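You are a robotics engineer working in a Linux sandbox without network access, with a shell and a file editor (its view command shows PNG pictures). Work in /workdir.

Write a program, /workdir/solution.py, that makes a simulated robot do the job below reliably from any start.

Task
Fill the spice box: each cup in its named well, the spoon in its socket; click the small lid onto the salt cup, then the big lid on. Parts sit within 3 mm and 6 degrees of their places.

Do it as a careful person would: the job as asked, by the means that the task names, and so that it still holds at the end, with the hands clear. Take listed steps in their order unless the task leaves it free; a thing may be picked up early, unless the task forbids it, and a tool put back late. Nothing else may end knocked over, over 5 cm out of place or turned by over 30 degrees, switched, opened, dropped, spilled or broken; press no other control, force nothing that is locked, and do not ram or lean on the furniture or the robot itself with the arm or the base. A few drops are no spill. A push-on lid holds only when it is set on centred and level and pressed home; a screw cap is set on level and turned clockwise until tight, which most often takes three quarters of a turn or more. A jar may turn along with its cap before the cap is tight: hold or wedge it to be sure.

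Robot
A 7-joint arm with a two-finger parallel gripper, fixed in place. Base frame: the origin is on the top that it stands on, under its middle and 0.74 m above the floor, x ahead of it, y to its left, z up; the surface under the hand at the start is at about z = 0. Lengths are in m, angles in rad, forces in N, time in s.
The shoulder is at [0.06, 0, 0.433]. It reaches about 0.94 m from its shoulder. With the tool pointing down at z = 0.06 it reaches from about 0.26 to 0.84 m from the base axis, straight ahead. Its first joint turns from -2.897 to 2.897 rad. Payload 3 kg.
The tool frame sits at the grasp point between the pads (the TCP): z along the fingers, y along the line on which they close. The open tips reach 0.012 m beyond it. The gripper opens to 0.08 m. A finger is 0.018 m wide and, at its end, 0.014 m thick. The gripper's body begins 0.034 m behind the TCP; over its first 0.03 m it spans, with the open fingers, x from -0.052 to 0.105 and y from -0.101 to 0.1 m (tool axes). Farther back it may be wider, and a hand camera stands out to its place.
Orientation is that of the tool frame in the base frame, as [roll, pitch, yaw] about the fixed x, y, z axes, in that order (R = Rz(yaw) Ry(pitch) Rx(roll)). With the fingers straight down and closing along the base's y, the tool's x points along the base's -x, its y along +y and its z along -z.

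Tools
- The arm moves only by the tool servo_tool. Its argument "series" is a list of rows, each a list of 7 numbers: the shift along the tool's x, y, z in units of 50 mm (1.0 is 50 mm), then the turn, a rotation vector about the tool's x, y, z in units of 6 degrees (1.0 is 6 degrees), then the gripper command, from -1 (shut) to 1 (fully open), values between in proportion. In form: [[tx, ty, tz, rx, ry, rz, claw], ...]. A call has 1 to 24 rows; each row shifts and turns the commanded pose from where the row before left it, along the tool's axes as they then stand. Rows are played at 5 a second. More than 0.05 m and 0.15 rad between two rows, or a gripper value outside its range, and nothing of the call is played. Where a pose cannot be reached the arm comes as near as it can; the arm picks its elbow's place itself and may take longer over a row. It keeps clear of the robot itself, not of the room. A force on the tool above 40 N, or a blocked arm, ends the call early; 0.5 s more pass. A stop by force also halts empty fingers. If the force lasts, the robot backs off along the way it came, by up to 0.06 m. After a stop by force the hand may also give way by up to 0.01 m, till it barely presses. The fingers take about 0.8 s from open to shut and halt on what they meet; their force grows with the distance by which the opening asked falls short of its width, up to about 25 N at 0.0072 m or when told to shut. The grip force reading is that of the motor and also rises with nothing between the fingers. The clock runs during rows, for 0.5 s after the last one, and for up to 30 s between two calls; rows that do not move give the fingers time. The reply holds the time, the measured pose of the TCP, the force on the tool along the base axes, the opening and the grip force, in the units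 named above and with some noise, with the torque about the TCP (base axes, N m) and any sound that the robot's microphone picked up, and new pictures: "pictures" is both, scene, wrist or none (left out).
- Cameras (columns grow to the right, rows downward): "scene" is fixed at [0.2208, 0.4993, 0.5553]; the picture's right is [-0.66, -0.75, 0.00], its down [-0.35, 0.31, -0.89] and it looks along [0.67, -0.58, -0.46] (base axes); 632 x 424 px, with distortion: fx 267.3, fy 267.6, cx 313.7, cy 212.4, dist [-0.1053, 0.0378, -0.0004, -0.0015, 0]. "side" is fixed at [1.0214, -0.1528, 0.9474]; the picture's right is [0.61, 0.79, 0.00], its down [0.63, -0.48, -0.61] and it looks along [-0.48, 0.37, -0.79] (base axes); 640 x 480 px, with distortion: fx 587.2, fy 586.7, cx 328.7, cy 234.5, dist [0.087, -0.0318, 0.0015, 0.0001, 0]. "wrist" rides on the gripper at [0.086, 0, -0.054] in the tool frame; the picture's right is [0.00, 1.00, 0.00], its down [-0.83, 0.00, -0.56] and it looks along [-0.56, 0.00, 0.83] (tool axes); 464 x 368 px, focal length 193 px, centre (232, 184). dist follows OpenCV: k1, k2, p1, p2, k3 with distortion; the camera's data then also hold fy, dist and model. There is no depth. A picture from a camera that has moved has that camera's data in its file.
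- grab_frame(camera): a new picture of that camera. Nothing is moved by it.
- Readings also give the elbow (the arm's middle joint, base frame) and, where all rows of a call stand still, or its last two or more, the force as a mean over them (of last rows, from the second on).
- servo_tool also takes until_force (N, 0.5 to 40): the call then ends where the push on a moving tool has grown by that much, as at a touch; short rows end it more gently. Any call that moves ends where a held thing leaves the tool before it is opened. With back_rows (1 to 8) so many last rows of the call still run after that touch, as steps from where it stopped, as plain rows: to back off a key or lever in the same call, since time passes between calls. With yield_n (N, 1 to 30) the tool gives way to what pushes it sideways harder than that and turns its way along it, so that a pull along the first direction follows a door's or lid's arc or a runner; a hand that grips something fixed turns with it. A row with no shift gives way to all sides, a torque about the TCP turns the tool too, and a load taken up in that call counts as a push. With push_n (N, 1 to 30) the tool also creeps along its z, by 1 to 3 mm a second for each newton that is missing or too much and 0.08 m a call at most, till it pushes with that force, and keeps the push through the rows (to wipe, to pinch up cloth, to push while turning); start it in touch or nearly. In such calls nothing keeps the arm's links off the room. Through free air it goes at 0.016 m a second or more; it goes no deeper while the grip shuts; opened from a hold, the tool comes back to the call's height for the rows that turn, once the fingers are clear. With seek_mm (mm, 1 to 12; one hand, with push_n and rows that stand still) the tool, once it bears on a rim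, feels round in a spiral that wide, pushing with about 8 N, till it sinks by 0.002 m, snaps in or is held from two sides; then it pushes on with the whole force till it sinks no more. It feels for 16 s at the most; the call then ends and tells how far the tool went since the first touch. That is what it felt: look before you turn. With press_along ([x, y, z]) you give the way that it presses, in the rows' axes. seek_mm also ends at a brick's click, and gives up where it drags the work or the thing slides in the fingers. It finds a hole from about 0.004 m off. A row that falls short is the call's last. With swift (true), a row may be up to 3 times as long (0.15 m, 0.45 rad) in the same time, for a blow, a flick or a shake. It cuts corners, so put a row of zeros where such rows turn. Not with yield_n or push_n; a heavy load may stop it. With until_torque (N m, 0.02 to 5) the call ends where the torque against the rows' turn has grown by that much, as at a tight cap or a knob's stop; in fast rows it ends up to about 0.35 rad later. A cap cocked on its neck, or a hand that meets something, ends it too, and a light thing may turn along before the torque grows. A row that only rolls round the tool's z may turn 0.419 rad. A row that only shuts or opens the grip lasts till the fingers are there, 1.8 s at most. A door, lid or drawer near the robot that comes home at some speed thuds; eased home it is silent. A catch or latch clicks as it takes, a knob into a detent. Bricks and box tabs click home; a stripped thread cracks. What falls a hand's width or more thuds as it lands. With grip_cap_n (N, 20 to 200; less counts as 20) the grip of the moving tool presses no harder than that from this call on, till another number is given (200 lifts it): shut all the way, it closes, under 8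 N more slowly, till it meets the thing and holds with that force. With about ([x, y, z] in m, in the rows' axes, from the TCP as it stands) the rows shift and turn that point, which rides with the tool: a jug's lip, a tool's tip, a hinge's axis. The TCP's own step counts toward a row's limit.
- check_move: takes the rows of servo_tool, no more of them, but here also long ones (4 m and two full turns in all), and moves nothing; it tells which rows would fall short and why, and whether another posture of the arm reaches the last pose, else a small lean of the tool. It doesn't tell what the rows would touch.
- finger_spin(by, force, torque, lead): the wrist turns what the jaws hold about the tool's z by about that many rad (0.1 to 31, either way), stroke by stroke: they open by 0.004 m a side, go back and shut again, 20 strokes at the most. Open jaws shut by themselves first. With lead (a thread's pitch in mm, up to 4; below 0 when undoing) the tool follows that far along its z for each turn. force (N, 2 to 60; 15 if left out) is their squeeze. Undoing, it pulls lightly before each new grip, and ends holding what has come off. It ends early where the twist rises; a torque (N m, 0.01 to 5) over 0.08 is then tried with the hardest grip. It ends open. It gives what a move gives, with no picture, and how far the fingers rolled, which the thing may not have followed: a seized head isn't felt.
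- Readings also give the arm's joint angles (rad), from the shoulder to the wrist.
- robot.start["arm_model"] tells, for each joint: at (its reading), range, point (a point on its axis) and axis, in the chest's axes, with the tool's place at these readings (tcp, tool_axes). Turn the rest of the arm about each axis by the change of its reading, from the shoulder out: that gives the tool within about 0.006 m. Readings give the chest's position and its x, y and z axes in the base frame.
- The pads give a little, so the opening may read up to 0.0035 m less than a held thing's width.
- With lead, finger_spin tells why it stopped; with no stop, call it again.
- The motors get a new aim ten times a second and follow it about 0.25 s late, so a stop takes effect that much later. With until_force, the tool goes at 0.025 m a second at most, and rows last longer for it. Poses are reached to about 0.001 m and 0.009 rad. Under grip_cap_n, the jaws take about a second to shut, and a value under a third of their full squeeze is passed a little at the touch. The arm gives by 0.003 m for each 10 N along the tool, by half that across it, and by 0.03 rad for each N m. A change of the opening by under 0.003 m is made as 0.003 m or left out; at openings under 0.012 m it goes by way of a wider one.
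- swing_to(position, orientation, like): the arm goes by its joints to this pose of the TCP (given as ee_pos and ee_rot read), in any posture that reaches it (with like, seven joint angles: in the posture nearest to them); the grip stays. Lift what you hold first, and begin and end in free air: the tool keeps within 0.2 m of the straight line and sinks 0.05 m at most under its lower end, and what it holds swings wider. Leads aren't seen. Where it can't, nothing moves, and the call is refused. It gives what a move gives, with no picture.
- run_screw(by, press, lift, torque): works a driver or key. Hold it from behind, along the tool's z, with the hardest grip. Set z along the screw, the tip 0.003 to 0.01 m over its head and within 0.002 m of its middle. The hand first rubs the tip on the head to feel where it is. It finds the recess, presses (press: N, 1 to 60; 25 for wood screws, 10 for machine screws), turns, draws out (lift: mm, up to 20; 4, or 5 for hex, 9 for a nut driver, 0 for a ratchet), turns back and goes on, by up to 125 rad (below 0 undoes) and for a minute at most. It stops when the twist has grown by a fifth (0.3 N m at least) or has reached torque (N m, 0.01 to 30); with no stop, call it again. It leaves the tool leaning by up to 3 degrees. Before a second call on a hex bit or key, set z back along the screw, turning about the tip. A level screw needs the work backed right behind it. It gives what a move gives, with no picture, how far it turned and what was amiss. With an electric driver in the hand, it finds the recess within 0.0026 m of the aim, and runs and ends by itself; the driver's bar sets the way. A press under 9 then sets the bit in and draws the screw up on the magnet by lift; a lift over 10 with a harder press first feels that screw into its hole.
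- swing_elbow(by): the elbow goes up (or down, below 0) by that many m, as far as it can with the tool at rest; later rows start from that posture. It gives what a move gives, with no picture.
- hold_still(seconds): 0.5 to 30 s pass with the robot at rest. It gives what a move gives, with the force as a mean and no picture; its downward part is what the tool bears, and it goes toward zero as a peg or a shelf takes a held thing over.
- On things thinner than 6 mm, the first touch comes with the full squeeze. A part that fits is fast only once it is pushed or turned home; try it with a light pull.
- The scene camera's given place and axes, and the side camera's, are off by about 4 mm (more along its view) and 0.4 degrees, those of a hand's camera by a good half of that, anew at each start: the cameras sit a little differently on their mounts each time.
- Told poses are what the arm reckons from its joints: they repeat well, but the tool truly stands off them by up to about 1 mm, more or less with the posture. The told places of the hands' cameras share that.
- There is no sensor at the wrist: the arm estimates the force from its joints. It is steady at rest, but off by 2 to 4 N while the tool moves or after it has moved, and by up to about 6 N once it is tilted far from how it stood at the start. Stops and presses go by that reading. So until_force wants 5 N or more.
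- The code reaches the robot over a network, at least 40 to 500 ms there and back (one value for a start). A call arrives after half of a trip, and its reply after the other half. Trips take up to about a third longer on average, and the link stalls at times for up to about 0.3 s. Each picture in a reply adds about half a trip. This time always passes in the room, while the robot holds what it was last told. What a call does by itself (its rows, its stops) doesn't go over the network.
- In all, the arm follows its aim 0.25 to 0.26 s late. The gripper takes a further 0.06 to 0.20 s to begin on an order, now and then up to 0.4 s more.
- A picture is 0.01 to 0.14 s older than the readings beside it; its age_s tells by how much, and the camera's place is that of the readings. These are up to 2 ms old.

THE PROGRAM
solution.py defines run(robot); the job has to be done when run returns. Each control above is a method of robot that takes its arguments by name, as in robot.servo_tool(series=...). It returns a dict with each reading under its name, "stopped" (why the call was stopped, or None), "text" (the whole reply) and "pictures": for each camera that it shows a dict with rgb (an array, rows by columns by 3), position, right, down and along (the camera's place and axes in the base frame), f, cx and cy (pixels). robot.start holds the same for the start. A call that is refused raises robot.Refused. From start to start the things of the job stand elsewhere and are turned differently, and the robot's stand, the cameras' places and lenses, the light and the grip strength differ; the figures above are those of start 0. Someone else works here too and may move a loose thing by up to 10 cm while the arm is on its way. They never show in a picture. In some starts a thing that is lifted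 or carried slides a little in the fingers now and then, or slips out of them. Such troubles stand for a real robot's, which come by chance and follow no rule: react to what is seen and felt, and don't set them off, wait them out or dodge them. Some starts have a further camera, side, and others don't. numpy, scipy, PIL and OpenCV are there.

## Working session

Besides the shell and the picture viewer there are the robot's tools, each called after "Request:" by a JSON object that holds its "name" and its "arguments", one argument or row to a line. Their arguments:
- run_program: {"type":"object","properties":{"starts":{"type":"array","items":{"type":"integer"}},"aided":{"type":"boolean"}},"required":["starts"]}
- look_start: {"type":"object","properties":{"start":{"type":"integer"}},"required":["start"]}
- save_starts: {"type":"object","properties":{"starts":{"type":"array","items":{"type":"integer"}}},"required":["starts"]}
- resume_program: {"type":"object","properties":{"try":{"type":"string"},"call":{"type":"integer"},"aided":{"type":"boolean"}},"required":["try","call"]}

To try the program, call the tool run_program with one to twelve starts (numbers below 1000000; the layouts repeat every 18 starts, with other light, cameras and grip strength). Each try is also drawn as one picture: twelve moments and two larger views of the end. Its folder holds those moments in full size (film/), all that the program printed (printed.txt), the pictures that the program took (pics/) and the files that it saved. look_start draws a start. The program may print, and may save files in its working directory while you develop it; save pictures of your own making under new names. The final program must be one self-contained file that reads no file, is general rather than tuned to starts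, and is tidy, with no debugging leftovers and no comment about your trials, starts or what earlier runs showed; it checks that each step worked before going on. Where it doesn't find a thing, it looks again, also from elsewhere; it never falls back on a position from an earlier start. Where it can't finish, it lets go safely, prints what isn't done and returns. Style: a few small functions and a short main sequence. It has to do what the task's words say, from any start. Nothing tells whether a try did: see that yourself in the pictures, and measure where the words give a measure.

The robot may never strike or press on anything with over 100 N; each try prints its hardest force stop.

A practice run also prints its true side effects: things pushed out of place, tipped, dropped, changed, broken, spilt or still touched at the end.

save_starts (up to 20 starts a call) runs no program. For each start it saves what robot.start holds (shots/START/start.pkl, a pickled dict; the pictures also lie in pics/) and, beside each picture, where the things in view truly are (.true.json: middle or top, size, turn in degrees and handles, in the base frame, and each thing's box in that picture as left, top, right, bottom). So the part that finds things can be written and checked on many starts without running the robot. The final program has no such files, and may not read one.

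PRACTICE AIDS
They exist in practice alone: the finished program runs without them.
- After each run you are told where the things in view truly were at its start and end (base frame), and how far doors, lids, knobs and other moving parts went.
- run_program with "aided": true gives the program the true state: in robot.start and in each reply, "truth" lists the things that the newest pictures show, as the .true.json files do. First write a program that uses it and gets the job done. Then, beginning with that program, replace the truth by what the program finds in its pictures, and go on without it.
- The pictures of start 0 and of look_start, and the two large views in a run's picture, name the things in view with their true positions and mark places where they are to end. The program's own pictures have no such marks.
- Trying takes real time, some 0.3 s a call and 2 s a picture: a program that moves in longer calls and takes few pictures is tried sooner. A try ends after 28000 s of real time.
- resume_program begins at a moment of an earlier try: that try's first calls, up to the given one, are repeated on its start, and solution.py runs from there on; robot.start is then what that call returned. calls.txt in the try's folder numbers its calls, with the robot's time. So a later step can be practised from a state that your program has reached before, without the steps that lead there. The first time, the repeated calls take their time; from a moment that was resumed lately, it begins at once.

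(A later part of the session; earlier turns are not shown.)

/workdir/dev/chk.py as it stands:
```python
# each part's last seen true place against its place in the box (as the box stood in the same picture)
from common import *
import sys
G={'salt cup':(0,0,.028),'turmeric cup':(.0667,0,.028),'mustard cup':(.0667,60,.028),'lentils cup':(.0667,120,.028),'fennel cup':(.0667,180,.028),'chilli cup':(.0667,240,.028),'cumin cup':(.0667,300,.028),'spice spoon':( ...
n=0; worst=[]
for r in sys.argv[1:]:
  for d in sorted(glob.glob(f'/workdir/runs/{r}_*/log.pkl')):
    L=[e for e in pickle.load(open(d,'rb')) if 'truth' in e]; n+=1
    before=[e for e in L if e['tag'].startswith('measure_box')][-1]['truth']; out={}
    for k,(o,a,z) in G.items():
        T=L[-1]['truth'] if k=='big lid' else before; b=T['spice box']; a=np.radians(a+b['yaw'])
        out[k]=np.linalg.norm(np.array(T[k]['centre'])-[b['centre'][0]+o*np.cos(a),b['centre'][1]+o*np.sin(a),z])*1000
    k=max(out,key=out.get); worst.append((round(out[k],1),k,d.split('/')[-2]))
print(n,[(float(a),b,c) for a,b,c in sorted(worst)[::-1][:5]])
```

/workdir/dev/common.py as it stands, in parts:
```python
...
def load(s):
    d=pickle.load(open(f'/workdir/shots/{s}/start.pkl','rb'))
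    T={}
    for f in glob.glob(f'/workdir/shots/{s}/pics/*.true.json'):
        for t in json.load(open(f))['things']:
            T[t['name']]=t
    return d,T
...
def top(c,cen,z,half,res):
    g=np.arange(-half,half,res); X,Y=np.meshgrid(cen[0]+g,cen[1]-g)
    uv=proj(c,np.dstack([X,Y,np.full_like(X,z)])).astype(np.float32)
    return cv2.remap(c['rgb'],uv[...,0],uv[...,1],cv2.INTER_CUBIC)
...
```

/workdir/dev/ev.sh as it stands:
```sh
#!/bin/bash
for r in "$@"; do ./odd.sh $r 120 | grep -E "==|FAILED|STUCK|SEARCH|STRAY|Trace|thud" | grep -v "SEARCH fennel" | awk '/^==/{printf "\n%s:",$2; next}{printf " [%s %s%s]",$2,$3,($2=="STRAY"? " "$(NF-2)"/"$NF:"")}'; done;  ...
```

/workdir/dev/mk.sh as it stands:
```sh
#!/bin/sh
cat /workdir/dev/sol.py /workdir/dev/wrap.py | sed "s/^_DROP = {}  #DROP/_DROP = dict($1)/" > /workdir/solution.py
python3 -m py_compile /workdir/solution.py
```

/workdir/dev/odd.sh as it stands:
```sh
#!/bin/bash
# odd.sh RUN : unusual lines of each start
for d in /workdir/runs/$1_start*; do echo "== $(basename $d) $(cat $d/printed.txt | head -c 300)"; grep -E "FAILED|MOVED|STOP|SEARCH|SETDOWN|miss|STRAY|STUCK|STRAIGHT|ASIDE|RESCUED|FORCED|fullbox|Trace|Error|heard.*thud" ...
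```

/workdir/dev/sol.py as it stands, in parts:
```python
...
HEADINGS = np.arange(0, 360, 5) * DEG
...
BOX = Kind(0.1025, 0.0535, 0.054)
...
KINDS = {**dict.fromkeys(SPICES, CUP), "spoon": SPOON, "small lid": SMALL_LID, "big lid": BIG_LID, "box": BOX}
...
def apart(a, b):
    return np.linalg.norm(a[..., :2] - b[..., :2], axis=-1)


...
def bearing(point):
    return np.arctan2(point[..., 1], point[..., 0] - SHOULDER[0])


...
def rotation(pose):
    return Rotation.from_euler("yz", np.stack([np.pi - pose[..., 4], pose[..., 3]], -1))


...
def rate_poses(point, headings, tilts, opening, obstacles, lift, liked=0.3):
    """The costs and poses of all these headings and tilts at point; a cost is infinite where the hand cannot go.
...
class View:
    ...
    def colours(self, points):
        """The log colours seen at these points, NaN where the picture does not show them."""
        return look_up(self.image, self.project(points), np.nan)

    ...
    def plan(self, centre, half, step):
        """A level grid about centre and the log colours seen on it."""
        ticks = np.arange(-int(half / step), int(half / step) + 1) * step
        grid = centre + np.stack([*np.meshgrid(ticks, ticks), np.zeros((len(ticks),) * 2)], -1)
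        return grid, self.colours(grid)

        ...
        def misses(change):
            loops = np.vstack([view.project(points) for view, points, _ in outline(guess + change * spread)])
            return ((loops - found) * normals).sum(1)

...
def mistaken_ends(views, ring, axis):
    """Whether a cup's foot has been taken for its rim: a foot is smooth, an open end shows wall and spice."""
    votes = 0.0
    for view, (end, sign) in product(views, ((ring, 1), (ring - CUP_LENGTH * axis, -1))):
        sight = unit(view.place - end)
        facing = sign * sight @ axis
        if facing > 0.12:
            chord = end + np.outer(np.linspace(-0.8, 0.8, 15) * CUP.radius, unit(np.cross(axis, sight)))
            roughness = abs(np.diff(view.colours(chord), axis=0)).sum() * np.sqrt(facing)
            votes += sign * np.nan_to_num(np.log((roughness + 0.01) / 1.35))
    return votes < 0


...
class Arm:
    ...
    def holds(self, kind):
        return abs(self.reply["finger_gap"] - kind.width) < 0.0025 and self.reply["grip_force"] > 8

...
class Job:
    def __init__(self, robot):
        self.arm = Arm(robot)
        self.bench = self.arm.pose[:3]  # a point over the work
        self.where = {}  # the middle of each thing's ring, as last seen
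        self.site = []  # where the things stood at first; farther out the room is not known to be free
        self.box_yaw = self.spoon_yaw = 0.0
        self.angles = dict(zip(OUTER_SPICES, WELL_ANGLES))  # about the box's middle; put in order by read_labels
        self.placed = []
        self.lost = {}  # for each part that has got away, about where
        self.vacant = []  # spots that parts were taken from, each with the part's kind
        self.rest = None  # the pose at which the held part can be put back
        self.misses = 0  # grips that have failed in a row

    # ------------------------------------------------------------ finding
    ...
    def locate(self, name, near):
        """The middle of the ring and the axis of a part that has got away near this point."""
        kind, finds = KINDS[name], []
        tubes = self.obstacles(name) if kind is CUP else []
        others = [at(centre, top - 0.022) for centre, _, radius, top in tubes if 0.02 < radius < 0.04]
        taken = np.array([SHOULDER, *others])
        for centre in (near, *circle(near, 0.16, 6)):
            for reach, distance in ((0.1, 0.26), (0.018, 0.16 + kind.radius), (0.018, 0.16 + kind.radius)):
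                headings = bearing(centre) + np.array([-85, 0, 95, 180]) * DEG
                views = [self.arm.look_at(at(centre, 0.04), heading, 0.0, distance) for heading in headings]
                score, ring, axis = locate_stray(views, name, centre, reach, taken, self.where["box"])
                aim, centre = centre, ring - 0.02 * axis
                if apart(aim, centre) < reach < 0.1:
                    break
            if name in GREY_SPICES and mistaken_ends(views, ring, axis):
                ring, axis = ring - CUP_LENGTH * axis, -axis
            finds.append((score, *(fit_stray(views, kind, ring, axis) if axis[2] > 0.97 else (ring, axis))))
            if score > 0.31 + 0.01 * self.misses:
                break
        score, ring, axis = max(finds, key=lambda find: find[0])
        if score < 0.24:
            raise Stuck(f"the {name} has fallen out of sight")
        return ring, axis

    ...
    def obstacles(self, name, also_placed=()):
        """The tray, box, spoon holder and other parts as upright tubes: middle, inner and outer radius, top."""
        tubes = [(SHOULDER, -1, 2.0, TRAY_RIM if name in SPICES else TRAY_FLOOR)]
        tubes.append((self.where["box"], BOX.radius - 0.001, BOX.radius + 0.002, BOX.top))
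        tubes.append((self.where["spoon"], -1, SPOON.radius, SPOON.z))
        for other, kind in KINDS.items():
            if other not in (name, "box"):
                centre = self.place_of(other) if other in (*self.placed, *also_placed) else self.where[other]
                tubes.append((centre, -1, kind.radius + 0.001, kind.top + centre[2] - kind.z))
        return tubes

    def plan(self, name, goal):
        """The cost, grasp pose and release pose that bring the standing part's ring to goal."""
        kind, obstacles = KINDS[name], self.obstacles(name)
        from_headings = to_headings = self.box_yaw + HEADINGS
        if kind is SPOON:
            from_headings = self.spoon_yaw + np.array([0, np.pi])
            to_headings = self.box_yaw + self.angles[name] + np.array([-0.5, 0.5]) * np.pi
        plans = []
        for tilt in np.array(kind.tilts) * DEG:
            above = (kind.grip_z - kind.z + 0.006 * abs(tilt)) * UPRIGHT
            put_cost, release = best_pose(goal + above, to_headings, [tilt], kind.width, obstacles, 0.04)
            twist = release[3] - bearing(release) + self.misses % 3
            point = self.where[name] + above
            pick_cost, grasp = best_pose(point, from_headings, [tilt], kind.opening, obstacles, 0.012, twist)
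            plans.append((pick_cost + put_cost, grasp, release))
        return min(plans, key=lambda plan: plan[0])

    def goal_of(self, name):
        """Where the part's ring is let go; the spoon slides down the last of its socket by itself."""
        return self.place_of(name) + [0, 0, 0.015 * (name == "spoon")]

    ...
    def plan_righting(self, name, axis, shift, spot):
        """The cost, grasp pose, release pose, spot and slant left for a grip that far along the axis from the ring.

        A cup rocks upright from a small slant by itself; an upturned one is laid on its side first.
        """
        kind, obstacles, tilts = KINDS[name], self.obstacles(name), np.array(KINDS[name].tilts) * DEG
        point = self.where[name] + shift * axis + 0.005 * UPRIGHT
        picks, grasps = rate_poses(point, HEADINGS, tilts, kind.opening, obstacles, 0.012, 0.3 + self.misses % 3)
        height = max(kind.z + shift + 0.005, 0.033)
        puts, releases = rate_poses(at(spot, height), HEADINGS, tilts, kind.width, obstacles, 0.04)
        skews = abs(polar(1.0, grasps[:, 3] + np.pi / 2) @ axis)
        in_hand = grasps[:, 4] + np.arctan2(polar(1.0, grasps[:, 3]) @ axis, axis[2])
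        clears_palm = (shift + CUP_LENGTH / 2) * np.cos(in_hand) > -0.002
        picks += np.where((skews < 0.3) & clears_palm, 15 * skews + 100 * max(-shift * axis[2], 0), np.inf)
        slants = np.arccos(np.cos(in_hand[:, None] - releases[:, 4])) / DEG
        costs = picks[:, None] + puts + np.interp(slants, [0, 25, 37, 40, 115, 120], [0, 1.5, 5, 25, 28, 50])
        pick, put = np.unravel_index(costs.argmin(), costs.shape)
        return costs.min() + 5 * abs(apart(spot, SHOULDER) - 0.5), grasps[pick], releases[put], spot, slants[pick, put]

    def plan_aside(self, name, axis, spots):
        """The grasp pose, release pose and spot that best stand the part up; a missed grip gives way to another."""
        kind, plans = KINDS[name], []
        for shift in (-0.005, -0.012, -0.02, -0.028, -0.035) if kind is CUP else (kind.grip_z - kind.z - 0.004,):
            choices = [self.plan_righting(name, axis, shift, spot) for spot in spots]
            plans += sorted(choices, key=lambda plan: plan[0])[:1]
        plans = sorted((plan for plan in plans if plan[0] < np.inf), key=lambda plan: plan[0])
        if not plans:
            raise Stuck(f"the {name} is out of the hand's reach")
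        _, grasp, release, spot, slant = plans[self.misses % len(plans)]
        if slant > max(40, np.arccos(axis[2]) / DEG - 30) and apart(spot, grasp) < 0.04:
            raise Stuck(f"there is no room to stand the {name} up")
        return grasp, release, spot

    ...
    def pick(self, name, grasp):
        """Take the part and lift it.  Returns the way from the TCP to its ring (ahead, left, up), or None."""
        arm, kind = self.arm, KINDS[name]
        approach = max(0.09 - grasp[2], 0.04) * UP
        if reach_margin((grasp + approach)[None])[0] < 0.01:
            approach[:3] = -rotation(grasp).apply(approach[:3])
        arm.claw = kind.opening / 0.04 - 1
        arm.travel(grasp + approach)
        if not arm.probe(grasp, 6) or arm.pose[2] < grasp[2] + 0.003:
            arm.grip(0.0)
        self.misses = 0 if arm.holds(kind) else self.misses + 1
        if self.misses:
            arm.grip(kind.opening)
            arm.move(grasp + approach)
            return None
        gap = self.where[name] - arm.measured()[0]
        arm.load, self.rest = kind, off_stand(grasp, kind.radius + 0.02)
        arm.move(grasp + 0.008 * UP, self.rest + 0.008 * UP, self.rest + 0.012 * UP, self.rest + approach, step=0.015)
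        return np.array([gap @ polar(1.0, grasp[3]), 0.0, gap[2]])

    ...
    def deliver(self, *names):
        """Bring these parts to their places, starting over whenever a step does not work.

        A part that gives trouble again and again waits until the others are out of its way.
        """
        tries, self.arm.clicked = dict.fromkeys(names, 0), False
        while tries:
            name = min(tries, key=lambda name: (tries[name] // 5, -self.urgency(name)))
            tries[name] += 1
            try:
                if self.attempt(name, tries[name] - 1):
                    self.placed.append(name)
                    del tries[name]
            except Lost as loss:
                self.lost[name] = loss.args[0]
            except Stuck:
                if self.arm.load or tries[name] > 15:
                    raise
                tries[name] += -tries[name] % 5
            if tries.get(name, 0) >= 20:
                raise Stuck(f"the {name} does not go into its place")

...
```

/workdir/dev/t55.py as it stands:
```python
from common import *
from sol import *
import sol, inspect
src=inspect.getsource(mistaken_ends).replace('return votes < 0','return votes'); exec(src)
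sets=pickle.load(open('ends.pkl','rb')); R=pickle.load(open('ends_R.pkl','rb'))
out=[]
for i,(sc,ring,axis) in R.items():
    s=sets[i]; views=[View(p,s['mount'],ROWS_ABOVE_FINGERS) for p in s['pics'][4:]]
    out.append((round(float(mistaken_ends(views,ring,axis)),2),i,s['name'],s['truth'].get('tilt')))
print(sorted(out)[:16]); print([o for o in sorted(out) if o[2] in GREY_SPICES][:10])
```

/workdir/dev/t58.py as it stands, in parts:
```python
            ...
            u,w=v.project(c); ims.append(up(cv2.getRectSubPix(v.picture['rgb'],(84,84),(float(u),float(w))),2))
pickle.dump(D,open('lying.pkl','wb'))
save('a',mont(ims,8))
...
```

View /workdir/viz/a.png

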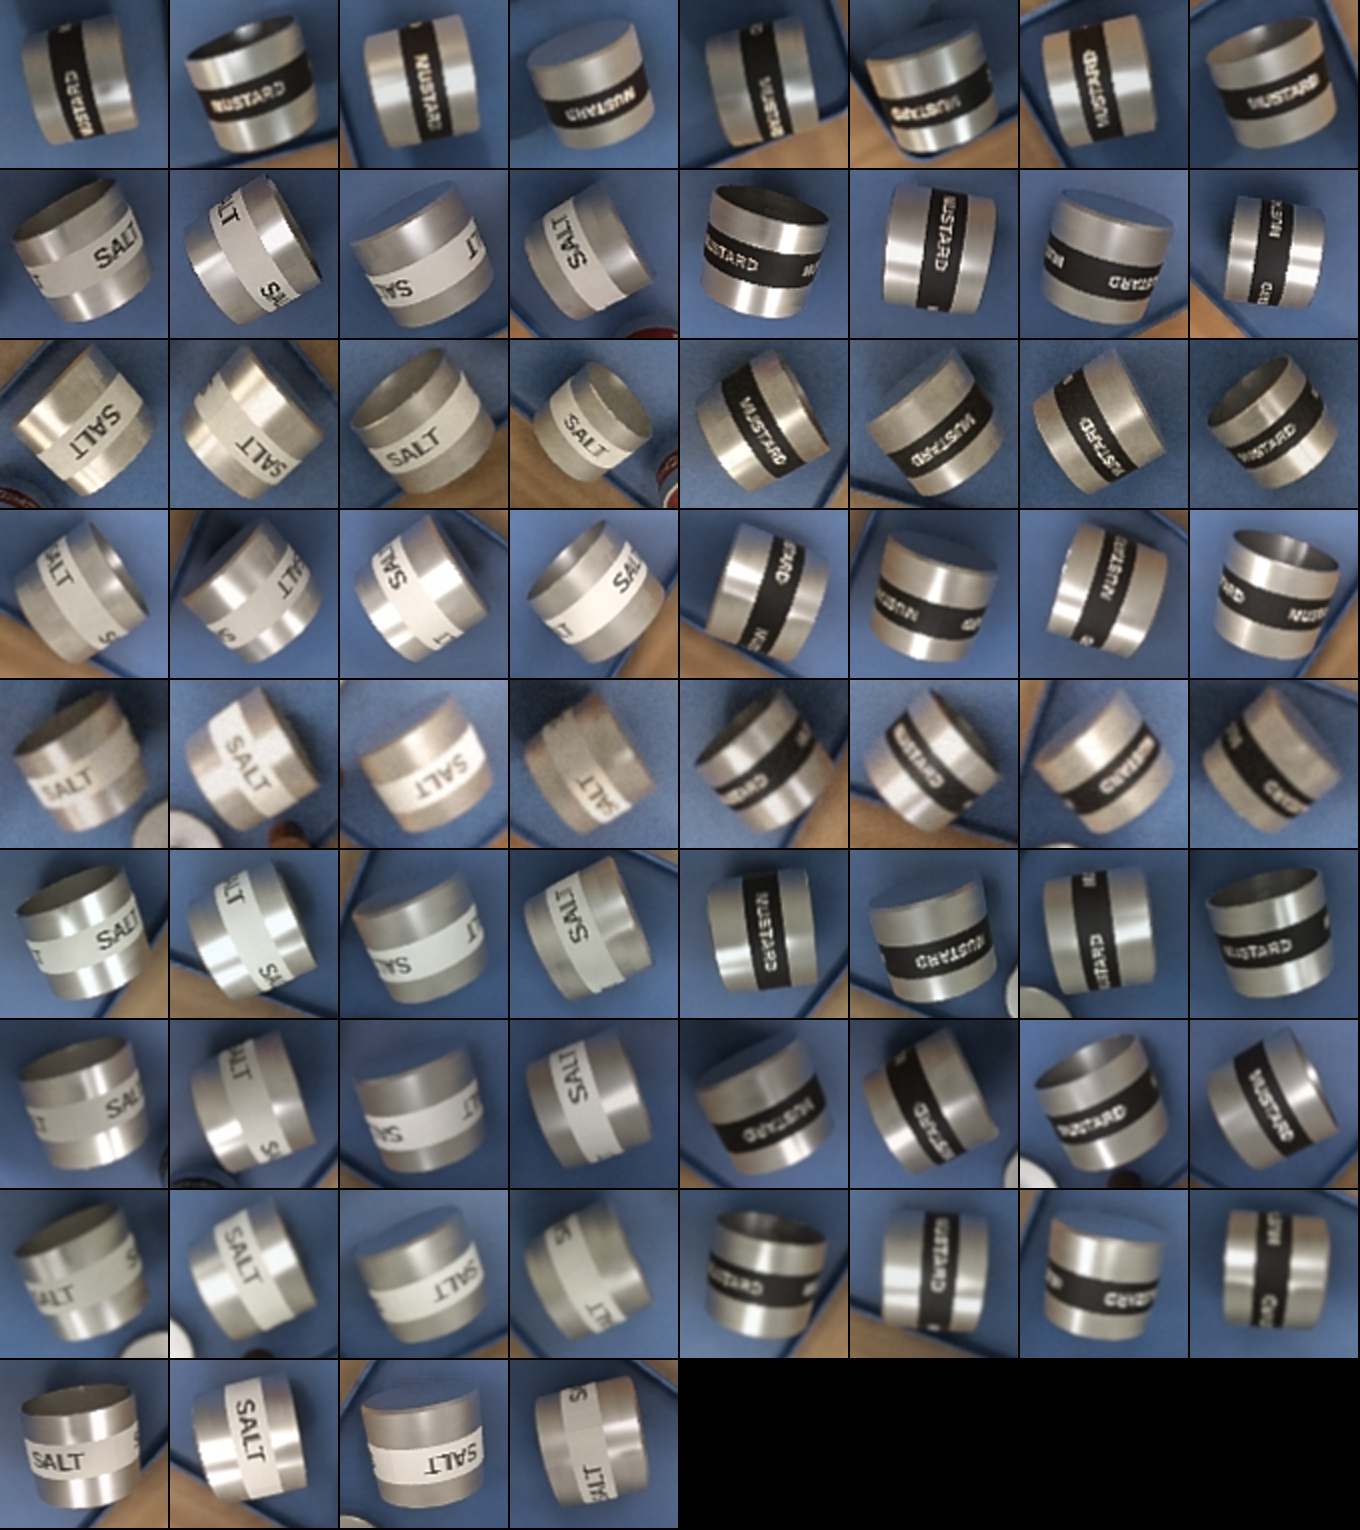

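```bash
cd /workdir/dev; python3 - <<'E'
s=open('sol.py').read()
def rep(a,b,n=1):
    global s
    assert s.count(a)==n,(s.count(a),a)
    s=s.replace(a,b)
rep('''            roughness = abs(np.diff(view.colours(chord), axis=0)).sum() * np.sqrt(facing)
            votes += sign * np.nan_to_num(np.log((roughness + 0.01) / 1.35))
''','''            roughness = abs(np.diff(view.colours(chord), axis=0)).sum()
            votes += sign * facing * np.nan_to_num(np.log((roughness + 0.01) / 1.5))
''')
rep('''        """The tray, box, spoon holder and other parts as upright tubes: middle, inner and outer radius, top."""
''','''        """The tray, box, spoon holder and other parts as upright tubes: middle, inner and outer radius, top.

        The box's wall counts as thick as a finger, so that it cannot pass between the hand's points.
        """
''')
rep('BOX.radius - 0.001, BOX.radius + 0.002, BOX.top','BOX.radius - 0.001, BOX.radius + 0.014, BOX.top')
rep('''        self.misses = 0  # grips that have failed in a row
''','''        self.misses = dict.fromkeys(KINDS, 0)  # for each part, the tries in a row that have failed to grip it
''')
rep('0.31 + 0.01 * self.misses:','0.31 + 0.01 * self.misses[name]:')
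rep('bearing(release) + self.misses % 3','bearing(release) + self.misses[name] % 3')
rep('''        picks, grasps = rate_poses(point, HEADINGS, tilts, kind.opening, obstacles, 0.012, 0.3 + self.misses % 3)
''','''        picks, grasps = rate_poses(point, HEADINGS, tilts, kind.opening, obstacles, 0.012, 0.3 + self.misses[name] % 3)
''')
rep('plans[self.misses % len(plans)]','plans[self.misses[name] % len(plans)]')
rep('''        self.misses = 0 if arm.holds(kind) else self.misses + 1
        if self.misses:
''','''        self.misses[name] = 0 if arm.holds(kind) else self.misses[name] + 1
        if self.misses[name]:
''')
rep('''                tries[name] += -tries[name] % 5
''','''                tries[name] += -tries[name] % 5
                self.misses[name] += 1
''')
open('sol.py','w').write(s)
E
awk 'length>120' sol.py; grep -n "misses" sol.py; python3 t55.py; cat > t59.py <<'E'
from common import *
from sol import *
import inspect
exec(inspect.getsource(mistaken_ends).replace('return votes < 0','return votes'))
D=pickle.load(open('lying.pkl','rb'))
print([round(float(mistaken_ends(v,r,a)),2) for d,n,v,r,a in D])
E
python3 t59.py
```

```text
304:        def misses(change):
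309:            miss = misses(change) / (0.25 * reach)
315:    return values, np.mean(weights * (abs(misses(change)) < 1)) / max(in_view.mean(), 0.25)
628:        self.misses = dict.fromkeys(KINDS, 0)  # for each part, the tries in a row that have failed to grip it
695:            if score > 0.31 + 0.01 * self.misses[name]:
852:            twist = release[3] - bearing(release) + self.misses[name] % 3
887:        picks, grasps = rate_poses(point, HEADINGS, tilts, kind.opening, obstacles, 0.012, 0.3 + self.misses[name] % 3)
908:        _, grasp, release, spot, slant = plans[self.misses[name] % len(plans)]
968:        self.misses[name] = 0 if arm.holds(kind) else self.misses[name] + 1
969:        if self.misses[name]:
1104:                self.misses[name] += 1
[(-2.68, 151, 'mustard', 180), (-0.34, 93, 'lentils', 70), (-0.26, 182, 'lentils', 77), (-0.19, 94, 'lentils', 70), (-0.13, 11, 'lentils', 73), (0.01, 6, 'chilli', 92), (0.23, 73, 'fennel', 92), (0.3, 76, 'fennel', 92), (0.31, 26, 'chilli', 90), (0.34, 142, 'fennel', 90), (0.35, 28, 'chilli', 90), (0.35, 75, 'fennel', 92), (0.35, 144, 'fennel', 90), (0.37, 29, 'chilli', 90), (0.38, 74, 'fennel', 92), (0.4, 25, 'chilli', 90)]
[(-2.68, 151, 'mustard', 180), (0.41, 8, 'salt', 90), (0.48, 150, 'mustard', 90), (1.01, 20, 'salt', 25), (1.83, 44, 'mustard', 0), (1.91, 41, 'mustard', 0), (1.95, 43, 'mustard', 0), (2.09, 42, 'mustard', 0), (2.22, 53, 'mustard', 0), (2.24, 118, 'mustard', 0)]
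[0.44, 0.08, 0.24, 0.28, 0.12, 0.1, 0.13, 0.45, 0.11, 0.09, 0.14, 0.35, 0.19, 0.32, 0.3, 0.45, 0.03]
```

```bash
cd /workdir/dev; cat > t60.py <<'E'
from common import *
import sol, sol_v12, sys
from multiprocessing import Pool
def states():
    out=[]
    for f in sorted(glob.glob('/workdir/runs/03[789]_*/log.pkl')+glob.glob('/workdir/runs/04[05]_*/log.pkl')):
        L=pickle.load(open(f,'rb')); e=[e for e in L if 'where' in e and e['tag'].startswith('measure_part')][0]
        out.append((f.split('/')[-2],e['where'],e['yaw'],e['angles']))
    return out
def sim(a):
    res=[]
    for S in (sol_v12,sol):
        j=S.Job.__new__(S.Job); j.where=dict(a[1]); j.box_yaw=a[2]; j.angles=a[3]; j.placed=[]; j.lost={}; j.vacant=[]; j.spoon_yaw=a[2]
        j.misses=0 if S is sol_v12 else dict.fromkeys(S.KINDS,0)
        left=list(S.SPICES); o=[]
        while left or len(o)<10:
            n=max(left,key=j.urgency) if left else ['spoon','small lid','big lid'][len(o)-7]
            if left: left.remove(n)
            c,g,r=j.plan(n,j.goal_of(n))
            k=S.KINDS[n]; pts=r[:3]+S.rotation(r).apply([[x,s*y,0.012] for x in np.linspace(-.009,.009,7) for y in np.linspace(k.width/2,k.width/2+.014,15) for s in (1,-1)])
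            rim=(abs(S.apart(pts,j.where['box'])-0.103)<0.0015)&(pts[:,2]<0.054)
            o.append((n,round(float(c),1),bool(rim.any()))); j.placed.append(n)
        res.append(o)
    return a[0],res
if __name__=='__main__':
    with Pool(2) as p: R=p.map(sim,states())
    for name,(old,new) in R:
        if old!=new or any(x[2] for x in old+new) or any(x[1]>1e3 and x[0]!='big lid' for x in new): print(name,'OLD',[x for x in old if x not in new or x[2]],'NEW',[x for x in new if x not in old or x[2] or x[1]>1e3])
    print(len(R))
E
OMP_NUM_THREADS=1 OPENBLAS_NUM_THREADS=1 timeout 570 python3 t60.py
```

```text
037_start168 OLD [] NEW [('fennel', inf, False)]
037_start171 OLD [] NEW [('fennel', inf, False)]
037_start173 OLD [] NEW [('fennel', inf, False)]
038_start182 OLD [] NEW [('fennel', inf, False)]
038_start186 OLD [] NEW [('fennel', inf, False)]
038_start189 OLD [] NEW [('fennel', inf, False)]
039_start189 OLD [] NEW [('fennel', inf, False)]
039_start191 OLD [] NEW [('fennel', inf, False)]
040_start312 OLD [] NEW [('fennel', inf, False)]
045_start402 OLD [] NEW [('fennel', inf, False)]
045_start405 OLD [] NEW [('fennel', inf, False)]
045_start407 OLD [] NEW [('fennel', inf, False)]
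54
```

```bash
cd /workdir/dev; cp sol.py sol_v13.py; ./mk.sh "tip=1, cup=0.12, tmax=3000"
```

```text
(no output)
```

Request:
{"name": "run_program", "arguments": {
  "starts": [415,418,419,423,427,429],
  "aided": true
}}

```text
start 415: the program ran to its end; ended at 646 s after 253 calls; force stops 0; side effects: none; picture: runs/049_start415/film.png
truly, at the start (base frame, m): spice box middle [0.28, 0.496, 0.027], turned 80.0 degrees; salt cup middle [0.363, 0.11, 0.026], turned 90.0 degrees; turmeric cup middle [0.267, 0.28, 0.026], turned 90.0 degrees; mustard cup middle [0.363, 0.025, 0.026], turned 90.0 degrees; lentils cup middle [0.267, 0.195, 0.026], turned 90.0 degrees; fennel cup middle [0.267, 0.025, 0.026], turned 90.0 degrees; chilli cup middle [0.267, 0.11, 0.026], turned 90.0 degrees; cumin cup middle [0.363, 0.195, 0.026], turned 90.0 degrees; spice spoon middle [0.315, 0.33, 0.032], turned 90.0 degrees; small lid middle [0.365, 0.28, 0.015], turned 90.0 degrees; big lid middle [0.276, 0.784, 0.024], turned 92.0 degrees
truly, at the end (base frame, m): spice box middle [0.28, 0.496, 0.027], turned 80.0 degrees; salt cup middle [0.28, 0.496, 0.028], turned 144.0 degrees; turmeric cup middle [0.29, 0.562, 0.028], turned 104.0 degrees; mustard cup middle [0.228, 0.539, 0.028], turned -124.0 degrees; lentils cup middle [0.216, 0.473, 0.028], turned 95.0 degrees; fennel cup middle [0.268, 0.429, 0.028], turned 158.0 degrees; chilli cup middle [0.332, 0.453, 0.028], turned 155.0 degrees; cumin cup middle [0.343, 0.519, 0.028], turned 119.0 degrees; spice spoon middle [0.195, 0.51, 0.034], turned 81.0 degrees; small lid middle [0.28, 0.496, 0.053], turned 111.0 degrees; big lid middle [0.28, 0.496, 0.068], turned -68.0 degrees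; blue tray middle [0.316, 0.165, 0.014], turned 90.0 degrees

start 418: the program ran to its end; ended at 899 s after 350 calls; force stops 0; side effects: none; picture: runs/049_start418/film.png
truly, at the start (base frame, m): spice box middle [0.244, 0.29, 0.027], turned 87.0 degrees; salt cup middle [0.359, -0.106, 0.026], turned 87.0 degrees; turmeric cup middle [0.273, 0.069, 0.026], turned 87.0 degrees; mustard cup middle [0.354, -0.191, 0.026], turned 87.0 degrees; lentils cup middle [0.268, -0.015, 0.026], turned 87.0 degrees; fennel cup middle [0.258, -0.185, 0.026], turned 87.0 degrees; chilli cup middle [0.263, -0.1, 0.026], turned 87.0 degrees; cumin cup middle [0.364, -0.021, 0.026], turned 87.0 degrees; spice spoon middle [0.324, 0.117, 0.032], turned 87.0 degrees; small lid middle [0.371, 0.064, 0.015], turned 87.0 degrees; big lid middle [0.301, 0.581, 0.024], turned 64.0 degrees
truly, at the end (base frame, m): spice box middle [0.246, 0.289, 0.027], turned 88.0 degrees; salt cup middle [0.245, 0.29, 0.028], turned -121.0 degrees; turmeric cup middle [0.248, 0.356, 0.028], turned 142.0 degrees; mustard cup middle [0.189, 0.325, 0.028], turned -83.0 degrees; lentils cup middle [0.186, 0.258, 0.028], turned 148.0 degrees; fennel cup middle [0.243, 0.222, 0.028], turned -112.0 degrees; chilli cup middle [0.303, 0.253, 0.028], turned -108.0 degrees; cumin cup middle [0.305, 0.321, 0.028], turned 146.0 degrees; spice spoon middle [0.16, 0.293, 0.034], turned 88.0 degrees; small lid middle [0.245, 0.29, 0.053], turned 131.0 degrees; big lid middle [0.246, 0.289, 0.068], turned 54.0 degrees; blue tray middle [0.316, -0.049, 0.014], turned 86.0 degrees

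start 419: the program ran to its end; ended at 913 s after 354 calls; force stops 0; side effects: none; picture: runs/049_start419/film.png
truly, at the start (base frame, m): spice box middle [0.254, 0.505, 0.027], turned 95.0 degrees; salt cup middle [0.363, 0.11, 0.026], turned 90.0 degrees; turmeric cup middle [0.267, 0.28, 0.026], turned 90.0 degrees; mustard cup middle [0.363, 0.025, 0.026], turned 90.0 degrees; lentils cup middle [0.267, 0.195, 0.026], turned 90.0 degrees; fennel cup middle [0.267, 0.025, 0.026], turned 90.0 degrees; chilli cup middle [0.267, 0.11, 0.026], turned 90.0 degrees; cumin cup middle [0.363, 0.195, 0.026], turned 90.0 degrees; spice spoon middle [0.315, 0.33, 0.032], turned 90.0 degrees; small lid middle [0.365, 0.28, 0.015], turned 90.0 degrees; big lid middle [0.285, 0.781, 0.024], turned 93.0 degrees
truly, at the end (base frame, m): spice box middle [0.253, 0.504, 0.027], turned 95.0 degrees; salt cup middle [0.253, 0.505, 0.028], turned 26.0 degrees; turmeric cup middle [0.248, 0.571, 0.028], turned 83.0 degrees; mustard cup middle [0.193, 0.533, 0.028], turned -123.0 degrees; lentils cup middle [0.197, 0.466, 0.028], turned 42.0 degrees; fennel cup middle [0.258, 0.437, 0.028], turned 175.0 degrees; chilli cup middle [0.314, 0.475, 0.028], turned 170.0 degrees; cumin cup middle [0.308, 0.542, 0.028], turned 120.0 degrees; spice spoon middle [0.168, 0.497, 0.034], turned 94.0 degrees; small lid middle [0.253, 0.505, 0.053], turned 114.0 degrees; big lid middle [0.253, 0.504, 0.068], turned 103.0 degrees; blue tray middle [0.315, 0.165, 0.014], turned 90.0 degrees

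start 423: the program ran to its end; ended at 933 s after 350 calls; force stops 0; side effects: none; picture: runs/049_start423/film.png
truly, at the start (base frame, m): spice box middle [0.541, 0.244, 0.027], turned 51.0 degrees; salt cup middle [0.312, -0.117, 0.026], turned 39.0 degrees; turmeric cup middle [0.385, 0.064, 0.026], turned 39.0 degrees; mustard cup middle [0.245, -0.17, 0.026], turned 39.0 degrees; lentils cup middle [0.318, 0.011, 0.026], turned 39.0 degrees; fennel cup middle [0.185, -0.095, 0.026], turned 39.0 degrees; chilli cup middle [0.252, -0.042, 0.026], turned 39.0 degrees; cumin cup middle [0.378, -0.064, 0.026], turned 39.0 degrees; spice spoon middle [0.454, 0.058, 0.032], turned 39.0 degrees; small lid middle [0.446, -0.013, 0.015], turned 39.0 degrees; big lid middle [0.728, 0.422, 0.024], turned 45.0 degrees; blue tray middle [0.325, -0.045, 0.014], turned 39.0 degrees
truly, at the end (base frame, m): spice box middle [0.539, 0.243, 0.027], turned 51.0 degrees; salt cup middle [0.539, 0.243, 0.028], turned -174.0 degrees; turmeric cup middle [0.581, 0.295, 0.028], turned 58.0 degrees; mustard cup middle [0.516, 0.306, 0.028], turned 172.0 degrees; lentils cup middle [0.472, 0.254, 0.028], turned 69.0 degrees; fennel cup middle [0.496, 0.192, 0.028], turned 78.0 degrees; chilli cup middle [0.563, 0.18, 0.028], turned 120.0 degrees; cumin cup middle [0.605, 0.233, 0.028], turned 76.0 degrees; spice spoon middle [0.473, 0.298, 0.034], turned 49.0 degrees; small lid middle [0.539, 0.243, 0.053], turned 68.0 degrees; big lid middle [0.539, 0.243, 0.068], turned 39.0 degrees; blue tray middle [0.325, -0.045, 0.014], turned 39.0 degrees

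start 427: the program ran to its end; ended at 736 s after 289 calls; force stops 0; side effects: none; picture: runs/049_start427/film.png
truly, at the start (base frame, m): spice box middle [0.334, 0.306, 0.027], turned -176.0 degrees; salt cup middle [0.72, 0.372, 0.026], turned -175.0 degrees; turmeric cup middle [0.559, 0.262, 0.026], turned -175.0 degrees; mustard cup middle [0.804, 0.38, 0.026], turned -175.0 degrees; lentils cup middle [0.644, 0.269, 0.026], turned -175.0 degrees; fennel cup middle [0.813, 0.285, 0.026], turned -175.0 degrees; chilli cup middle [0.728, 0.277, 0.026], turned -175.0 degrees; cumin cup middle [0.635, 0.365, 0.026], turned -175.0 degrees; spice spoon middle [0.505, 0.305, 0.032], turned -175.0 degrees; small lid middle [0.55, 0.359, 0.015], turned -175.0 degrees; big lid middle [0.06, 0.293, 0.024], turned 173.0 degrees; blue tray middle [0.669, 0.32, 0.014], turned -175.0 degrees
truly, at the end (base frame, m): spice box middle [0.333, 0.306, 0.027], turned -176.0 degrees; salt cup middle [0.333, 0.305, 0.028], turned -161.0 degrees; turmeric cup middle [0.266, 0.301, 0.028], turned 135.0 degrees; mustard cup middle [0.303, 0.245, 0.028], turned 109.0 degrees; lentils cup middle [0.37, 0.25, 0.028], turned -162.0 degrees; fennel cup middle [0.4, 0.311, 0.028], turned -174.0 degrees; chilli cup middle [0.362, 0.365, 0.028], turned -145.0 degrees; cumin cup middle [0.295, 0.361, 0.028], turned -130.0 degrees; spice spoon middle [0.339, 0.22, 0.034], turned -176.0 degrees; small lid middle [0.333, 0.305, 0.053], turned -164.0 degrees; big lid middle [0.333, 0.306, 0.068], turned -21.0 degrees; blue tray middle [0.669, 0.32, 0.014], turned -175.0 degrees

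start 429: the program ran to its end; ended at 769 s after 282 calls; force stops 0; side effects: none; picture: runs/049_start429/film.png
truly, at the start (base frame, m): spice box middle [0.26, 0.492, 0.027], turned 91.0 degrees; salt cup middle [0.363, 0.11, 0.026], turned 90.0 degrees; turmeric cup middle [0.267, 0.28, 0.026], turned 90.0 degrees; mustard cup middle [0.363, 0.025, 0.026], turned 90.0 degrees; lentils cup middle [0.267, 0.195, 0.026], turned 90.0 degrees; fennel cup middle [0.267, 0.025, 0.026], turned 90.0 degrees; chilli cup middle [0.267, 0.11, 0.026], turned 90.0 degrees; cumin cup middle [0.363, 0.195, 0.026], turned 90.0 degrees; spice spoon middle [0.315, 0.33, 0.032], turned 90.0 degrees; small lid middle [0.365, 0.28, 0.015], turned 90.0 degrees; big lid middle [0.289, 0.76, 0.024], turned 106.0 degrees; blue tray middle [0.315, 0.165, 0.014], turned 90.0 degrees
truly, at the end (base frame, m): spice box middle [0.26, 0.491, 0.027], turned 91.0 degrees; salt cup middle [0.26, 0.491, 0.028], turned -141.0 degrees; turmeric cup middle [0.258, 0.558, 0.028], turned 102.0 degrees; mustard cup middle [0.201, 0.523, 0.028], turned -114.0 degrees; lentils cup middle [0.202, 0.456, 0.028], turned 105.0 degrees; fennel cup middle [0.261, 0.424, 0.028], turned 168.0 degrees; chilli cup middle [0.318, 0.459, 0.028], turned 164.0 degrees; cumin cup middle [0.317, 0.526, 0.028], turned 120.0 degrees; spice spoon middle [0.174, 0.489, 0.034], turned 91.0 degrees; small lid middle [0.26, 0.491, 0.053], turned 115.0 degrees; big lid middle [0.26, 0.491, 0.068], turned 101.0 degrees; blue tray middle [0.315, 0.165, 0.014], turned 90.0 degrees
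```

```bash
cd /workdir/dev; ./ev.sh 049; python3 chk.py 049
```

```text
049_start415: [STRAY salt 2/0] [STRAY mustard 89/90] [STRAY mustard 0/0]
049_start418: [STRAY fennel 107/107] [STRAY fennel 0/0] [STRAY salt 91/90] [STRAY salt 2/0] [STRAY mustard 90/90] [STRAY mustard 1/0]
049_start419: [STRAY turmeric 0/0] [STRAY turmeric 1/0] [pick FAILED] [STRAY salt 89/90] [STRAY salt 1/0] [STRAY mustard 89/90] [STRAY mustard 0/0]
049_start423: [STRAY salt 90/91] [STRAY salt 1/0] [STRAY chilli 21/17] [STRAY chilli 1/0] [STRAY mustard 90/90] [STRAY mustard 2/0]
049_start427: [SEARCH spoon] [pick FAILED] [STRAY chilli 1/0] [STRAY salt 3/0] [STRAY mustard 89/90] [STRAY mustard 1/0] [in_place FAILED]
049_start429: [STRAY salt 90/90] [STRAY salt 2/0] [STRAY mustard 89/90] [STRAY mustard 0/0]
6 [(1.9, 'lentils cup', '049_start419'), (1.9, 'fennel cup', '049_start415'), (1.7, 'lentils cup', '049_start429'), (1.7, 'fennel cup', '049_start418'), (1.4, 'salt cup', '049_start427')]
```

```bash
cd /workdir/dev; ./mk.sh "cup=0.08, box=0.1, tmax=2500, **{'small lid':0.5, 'big lid':0.4}"
```

```text
(no output)
```

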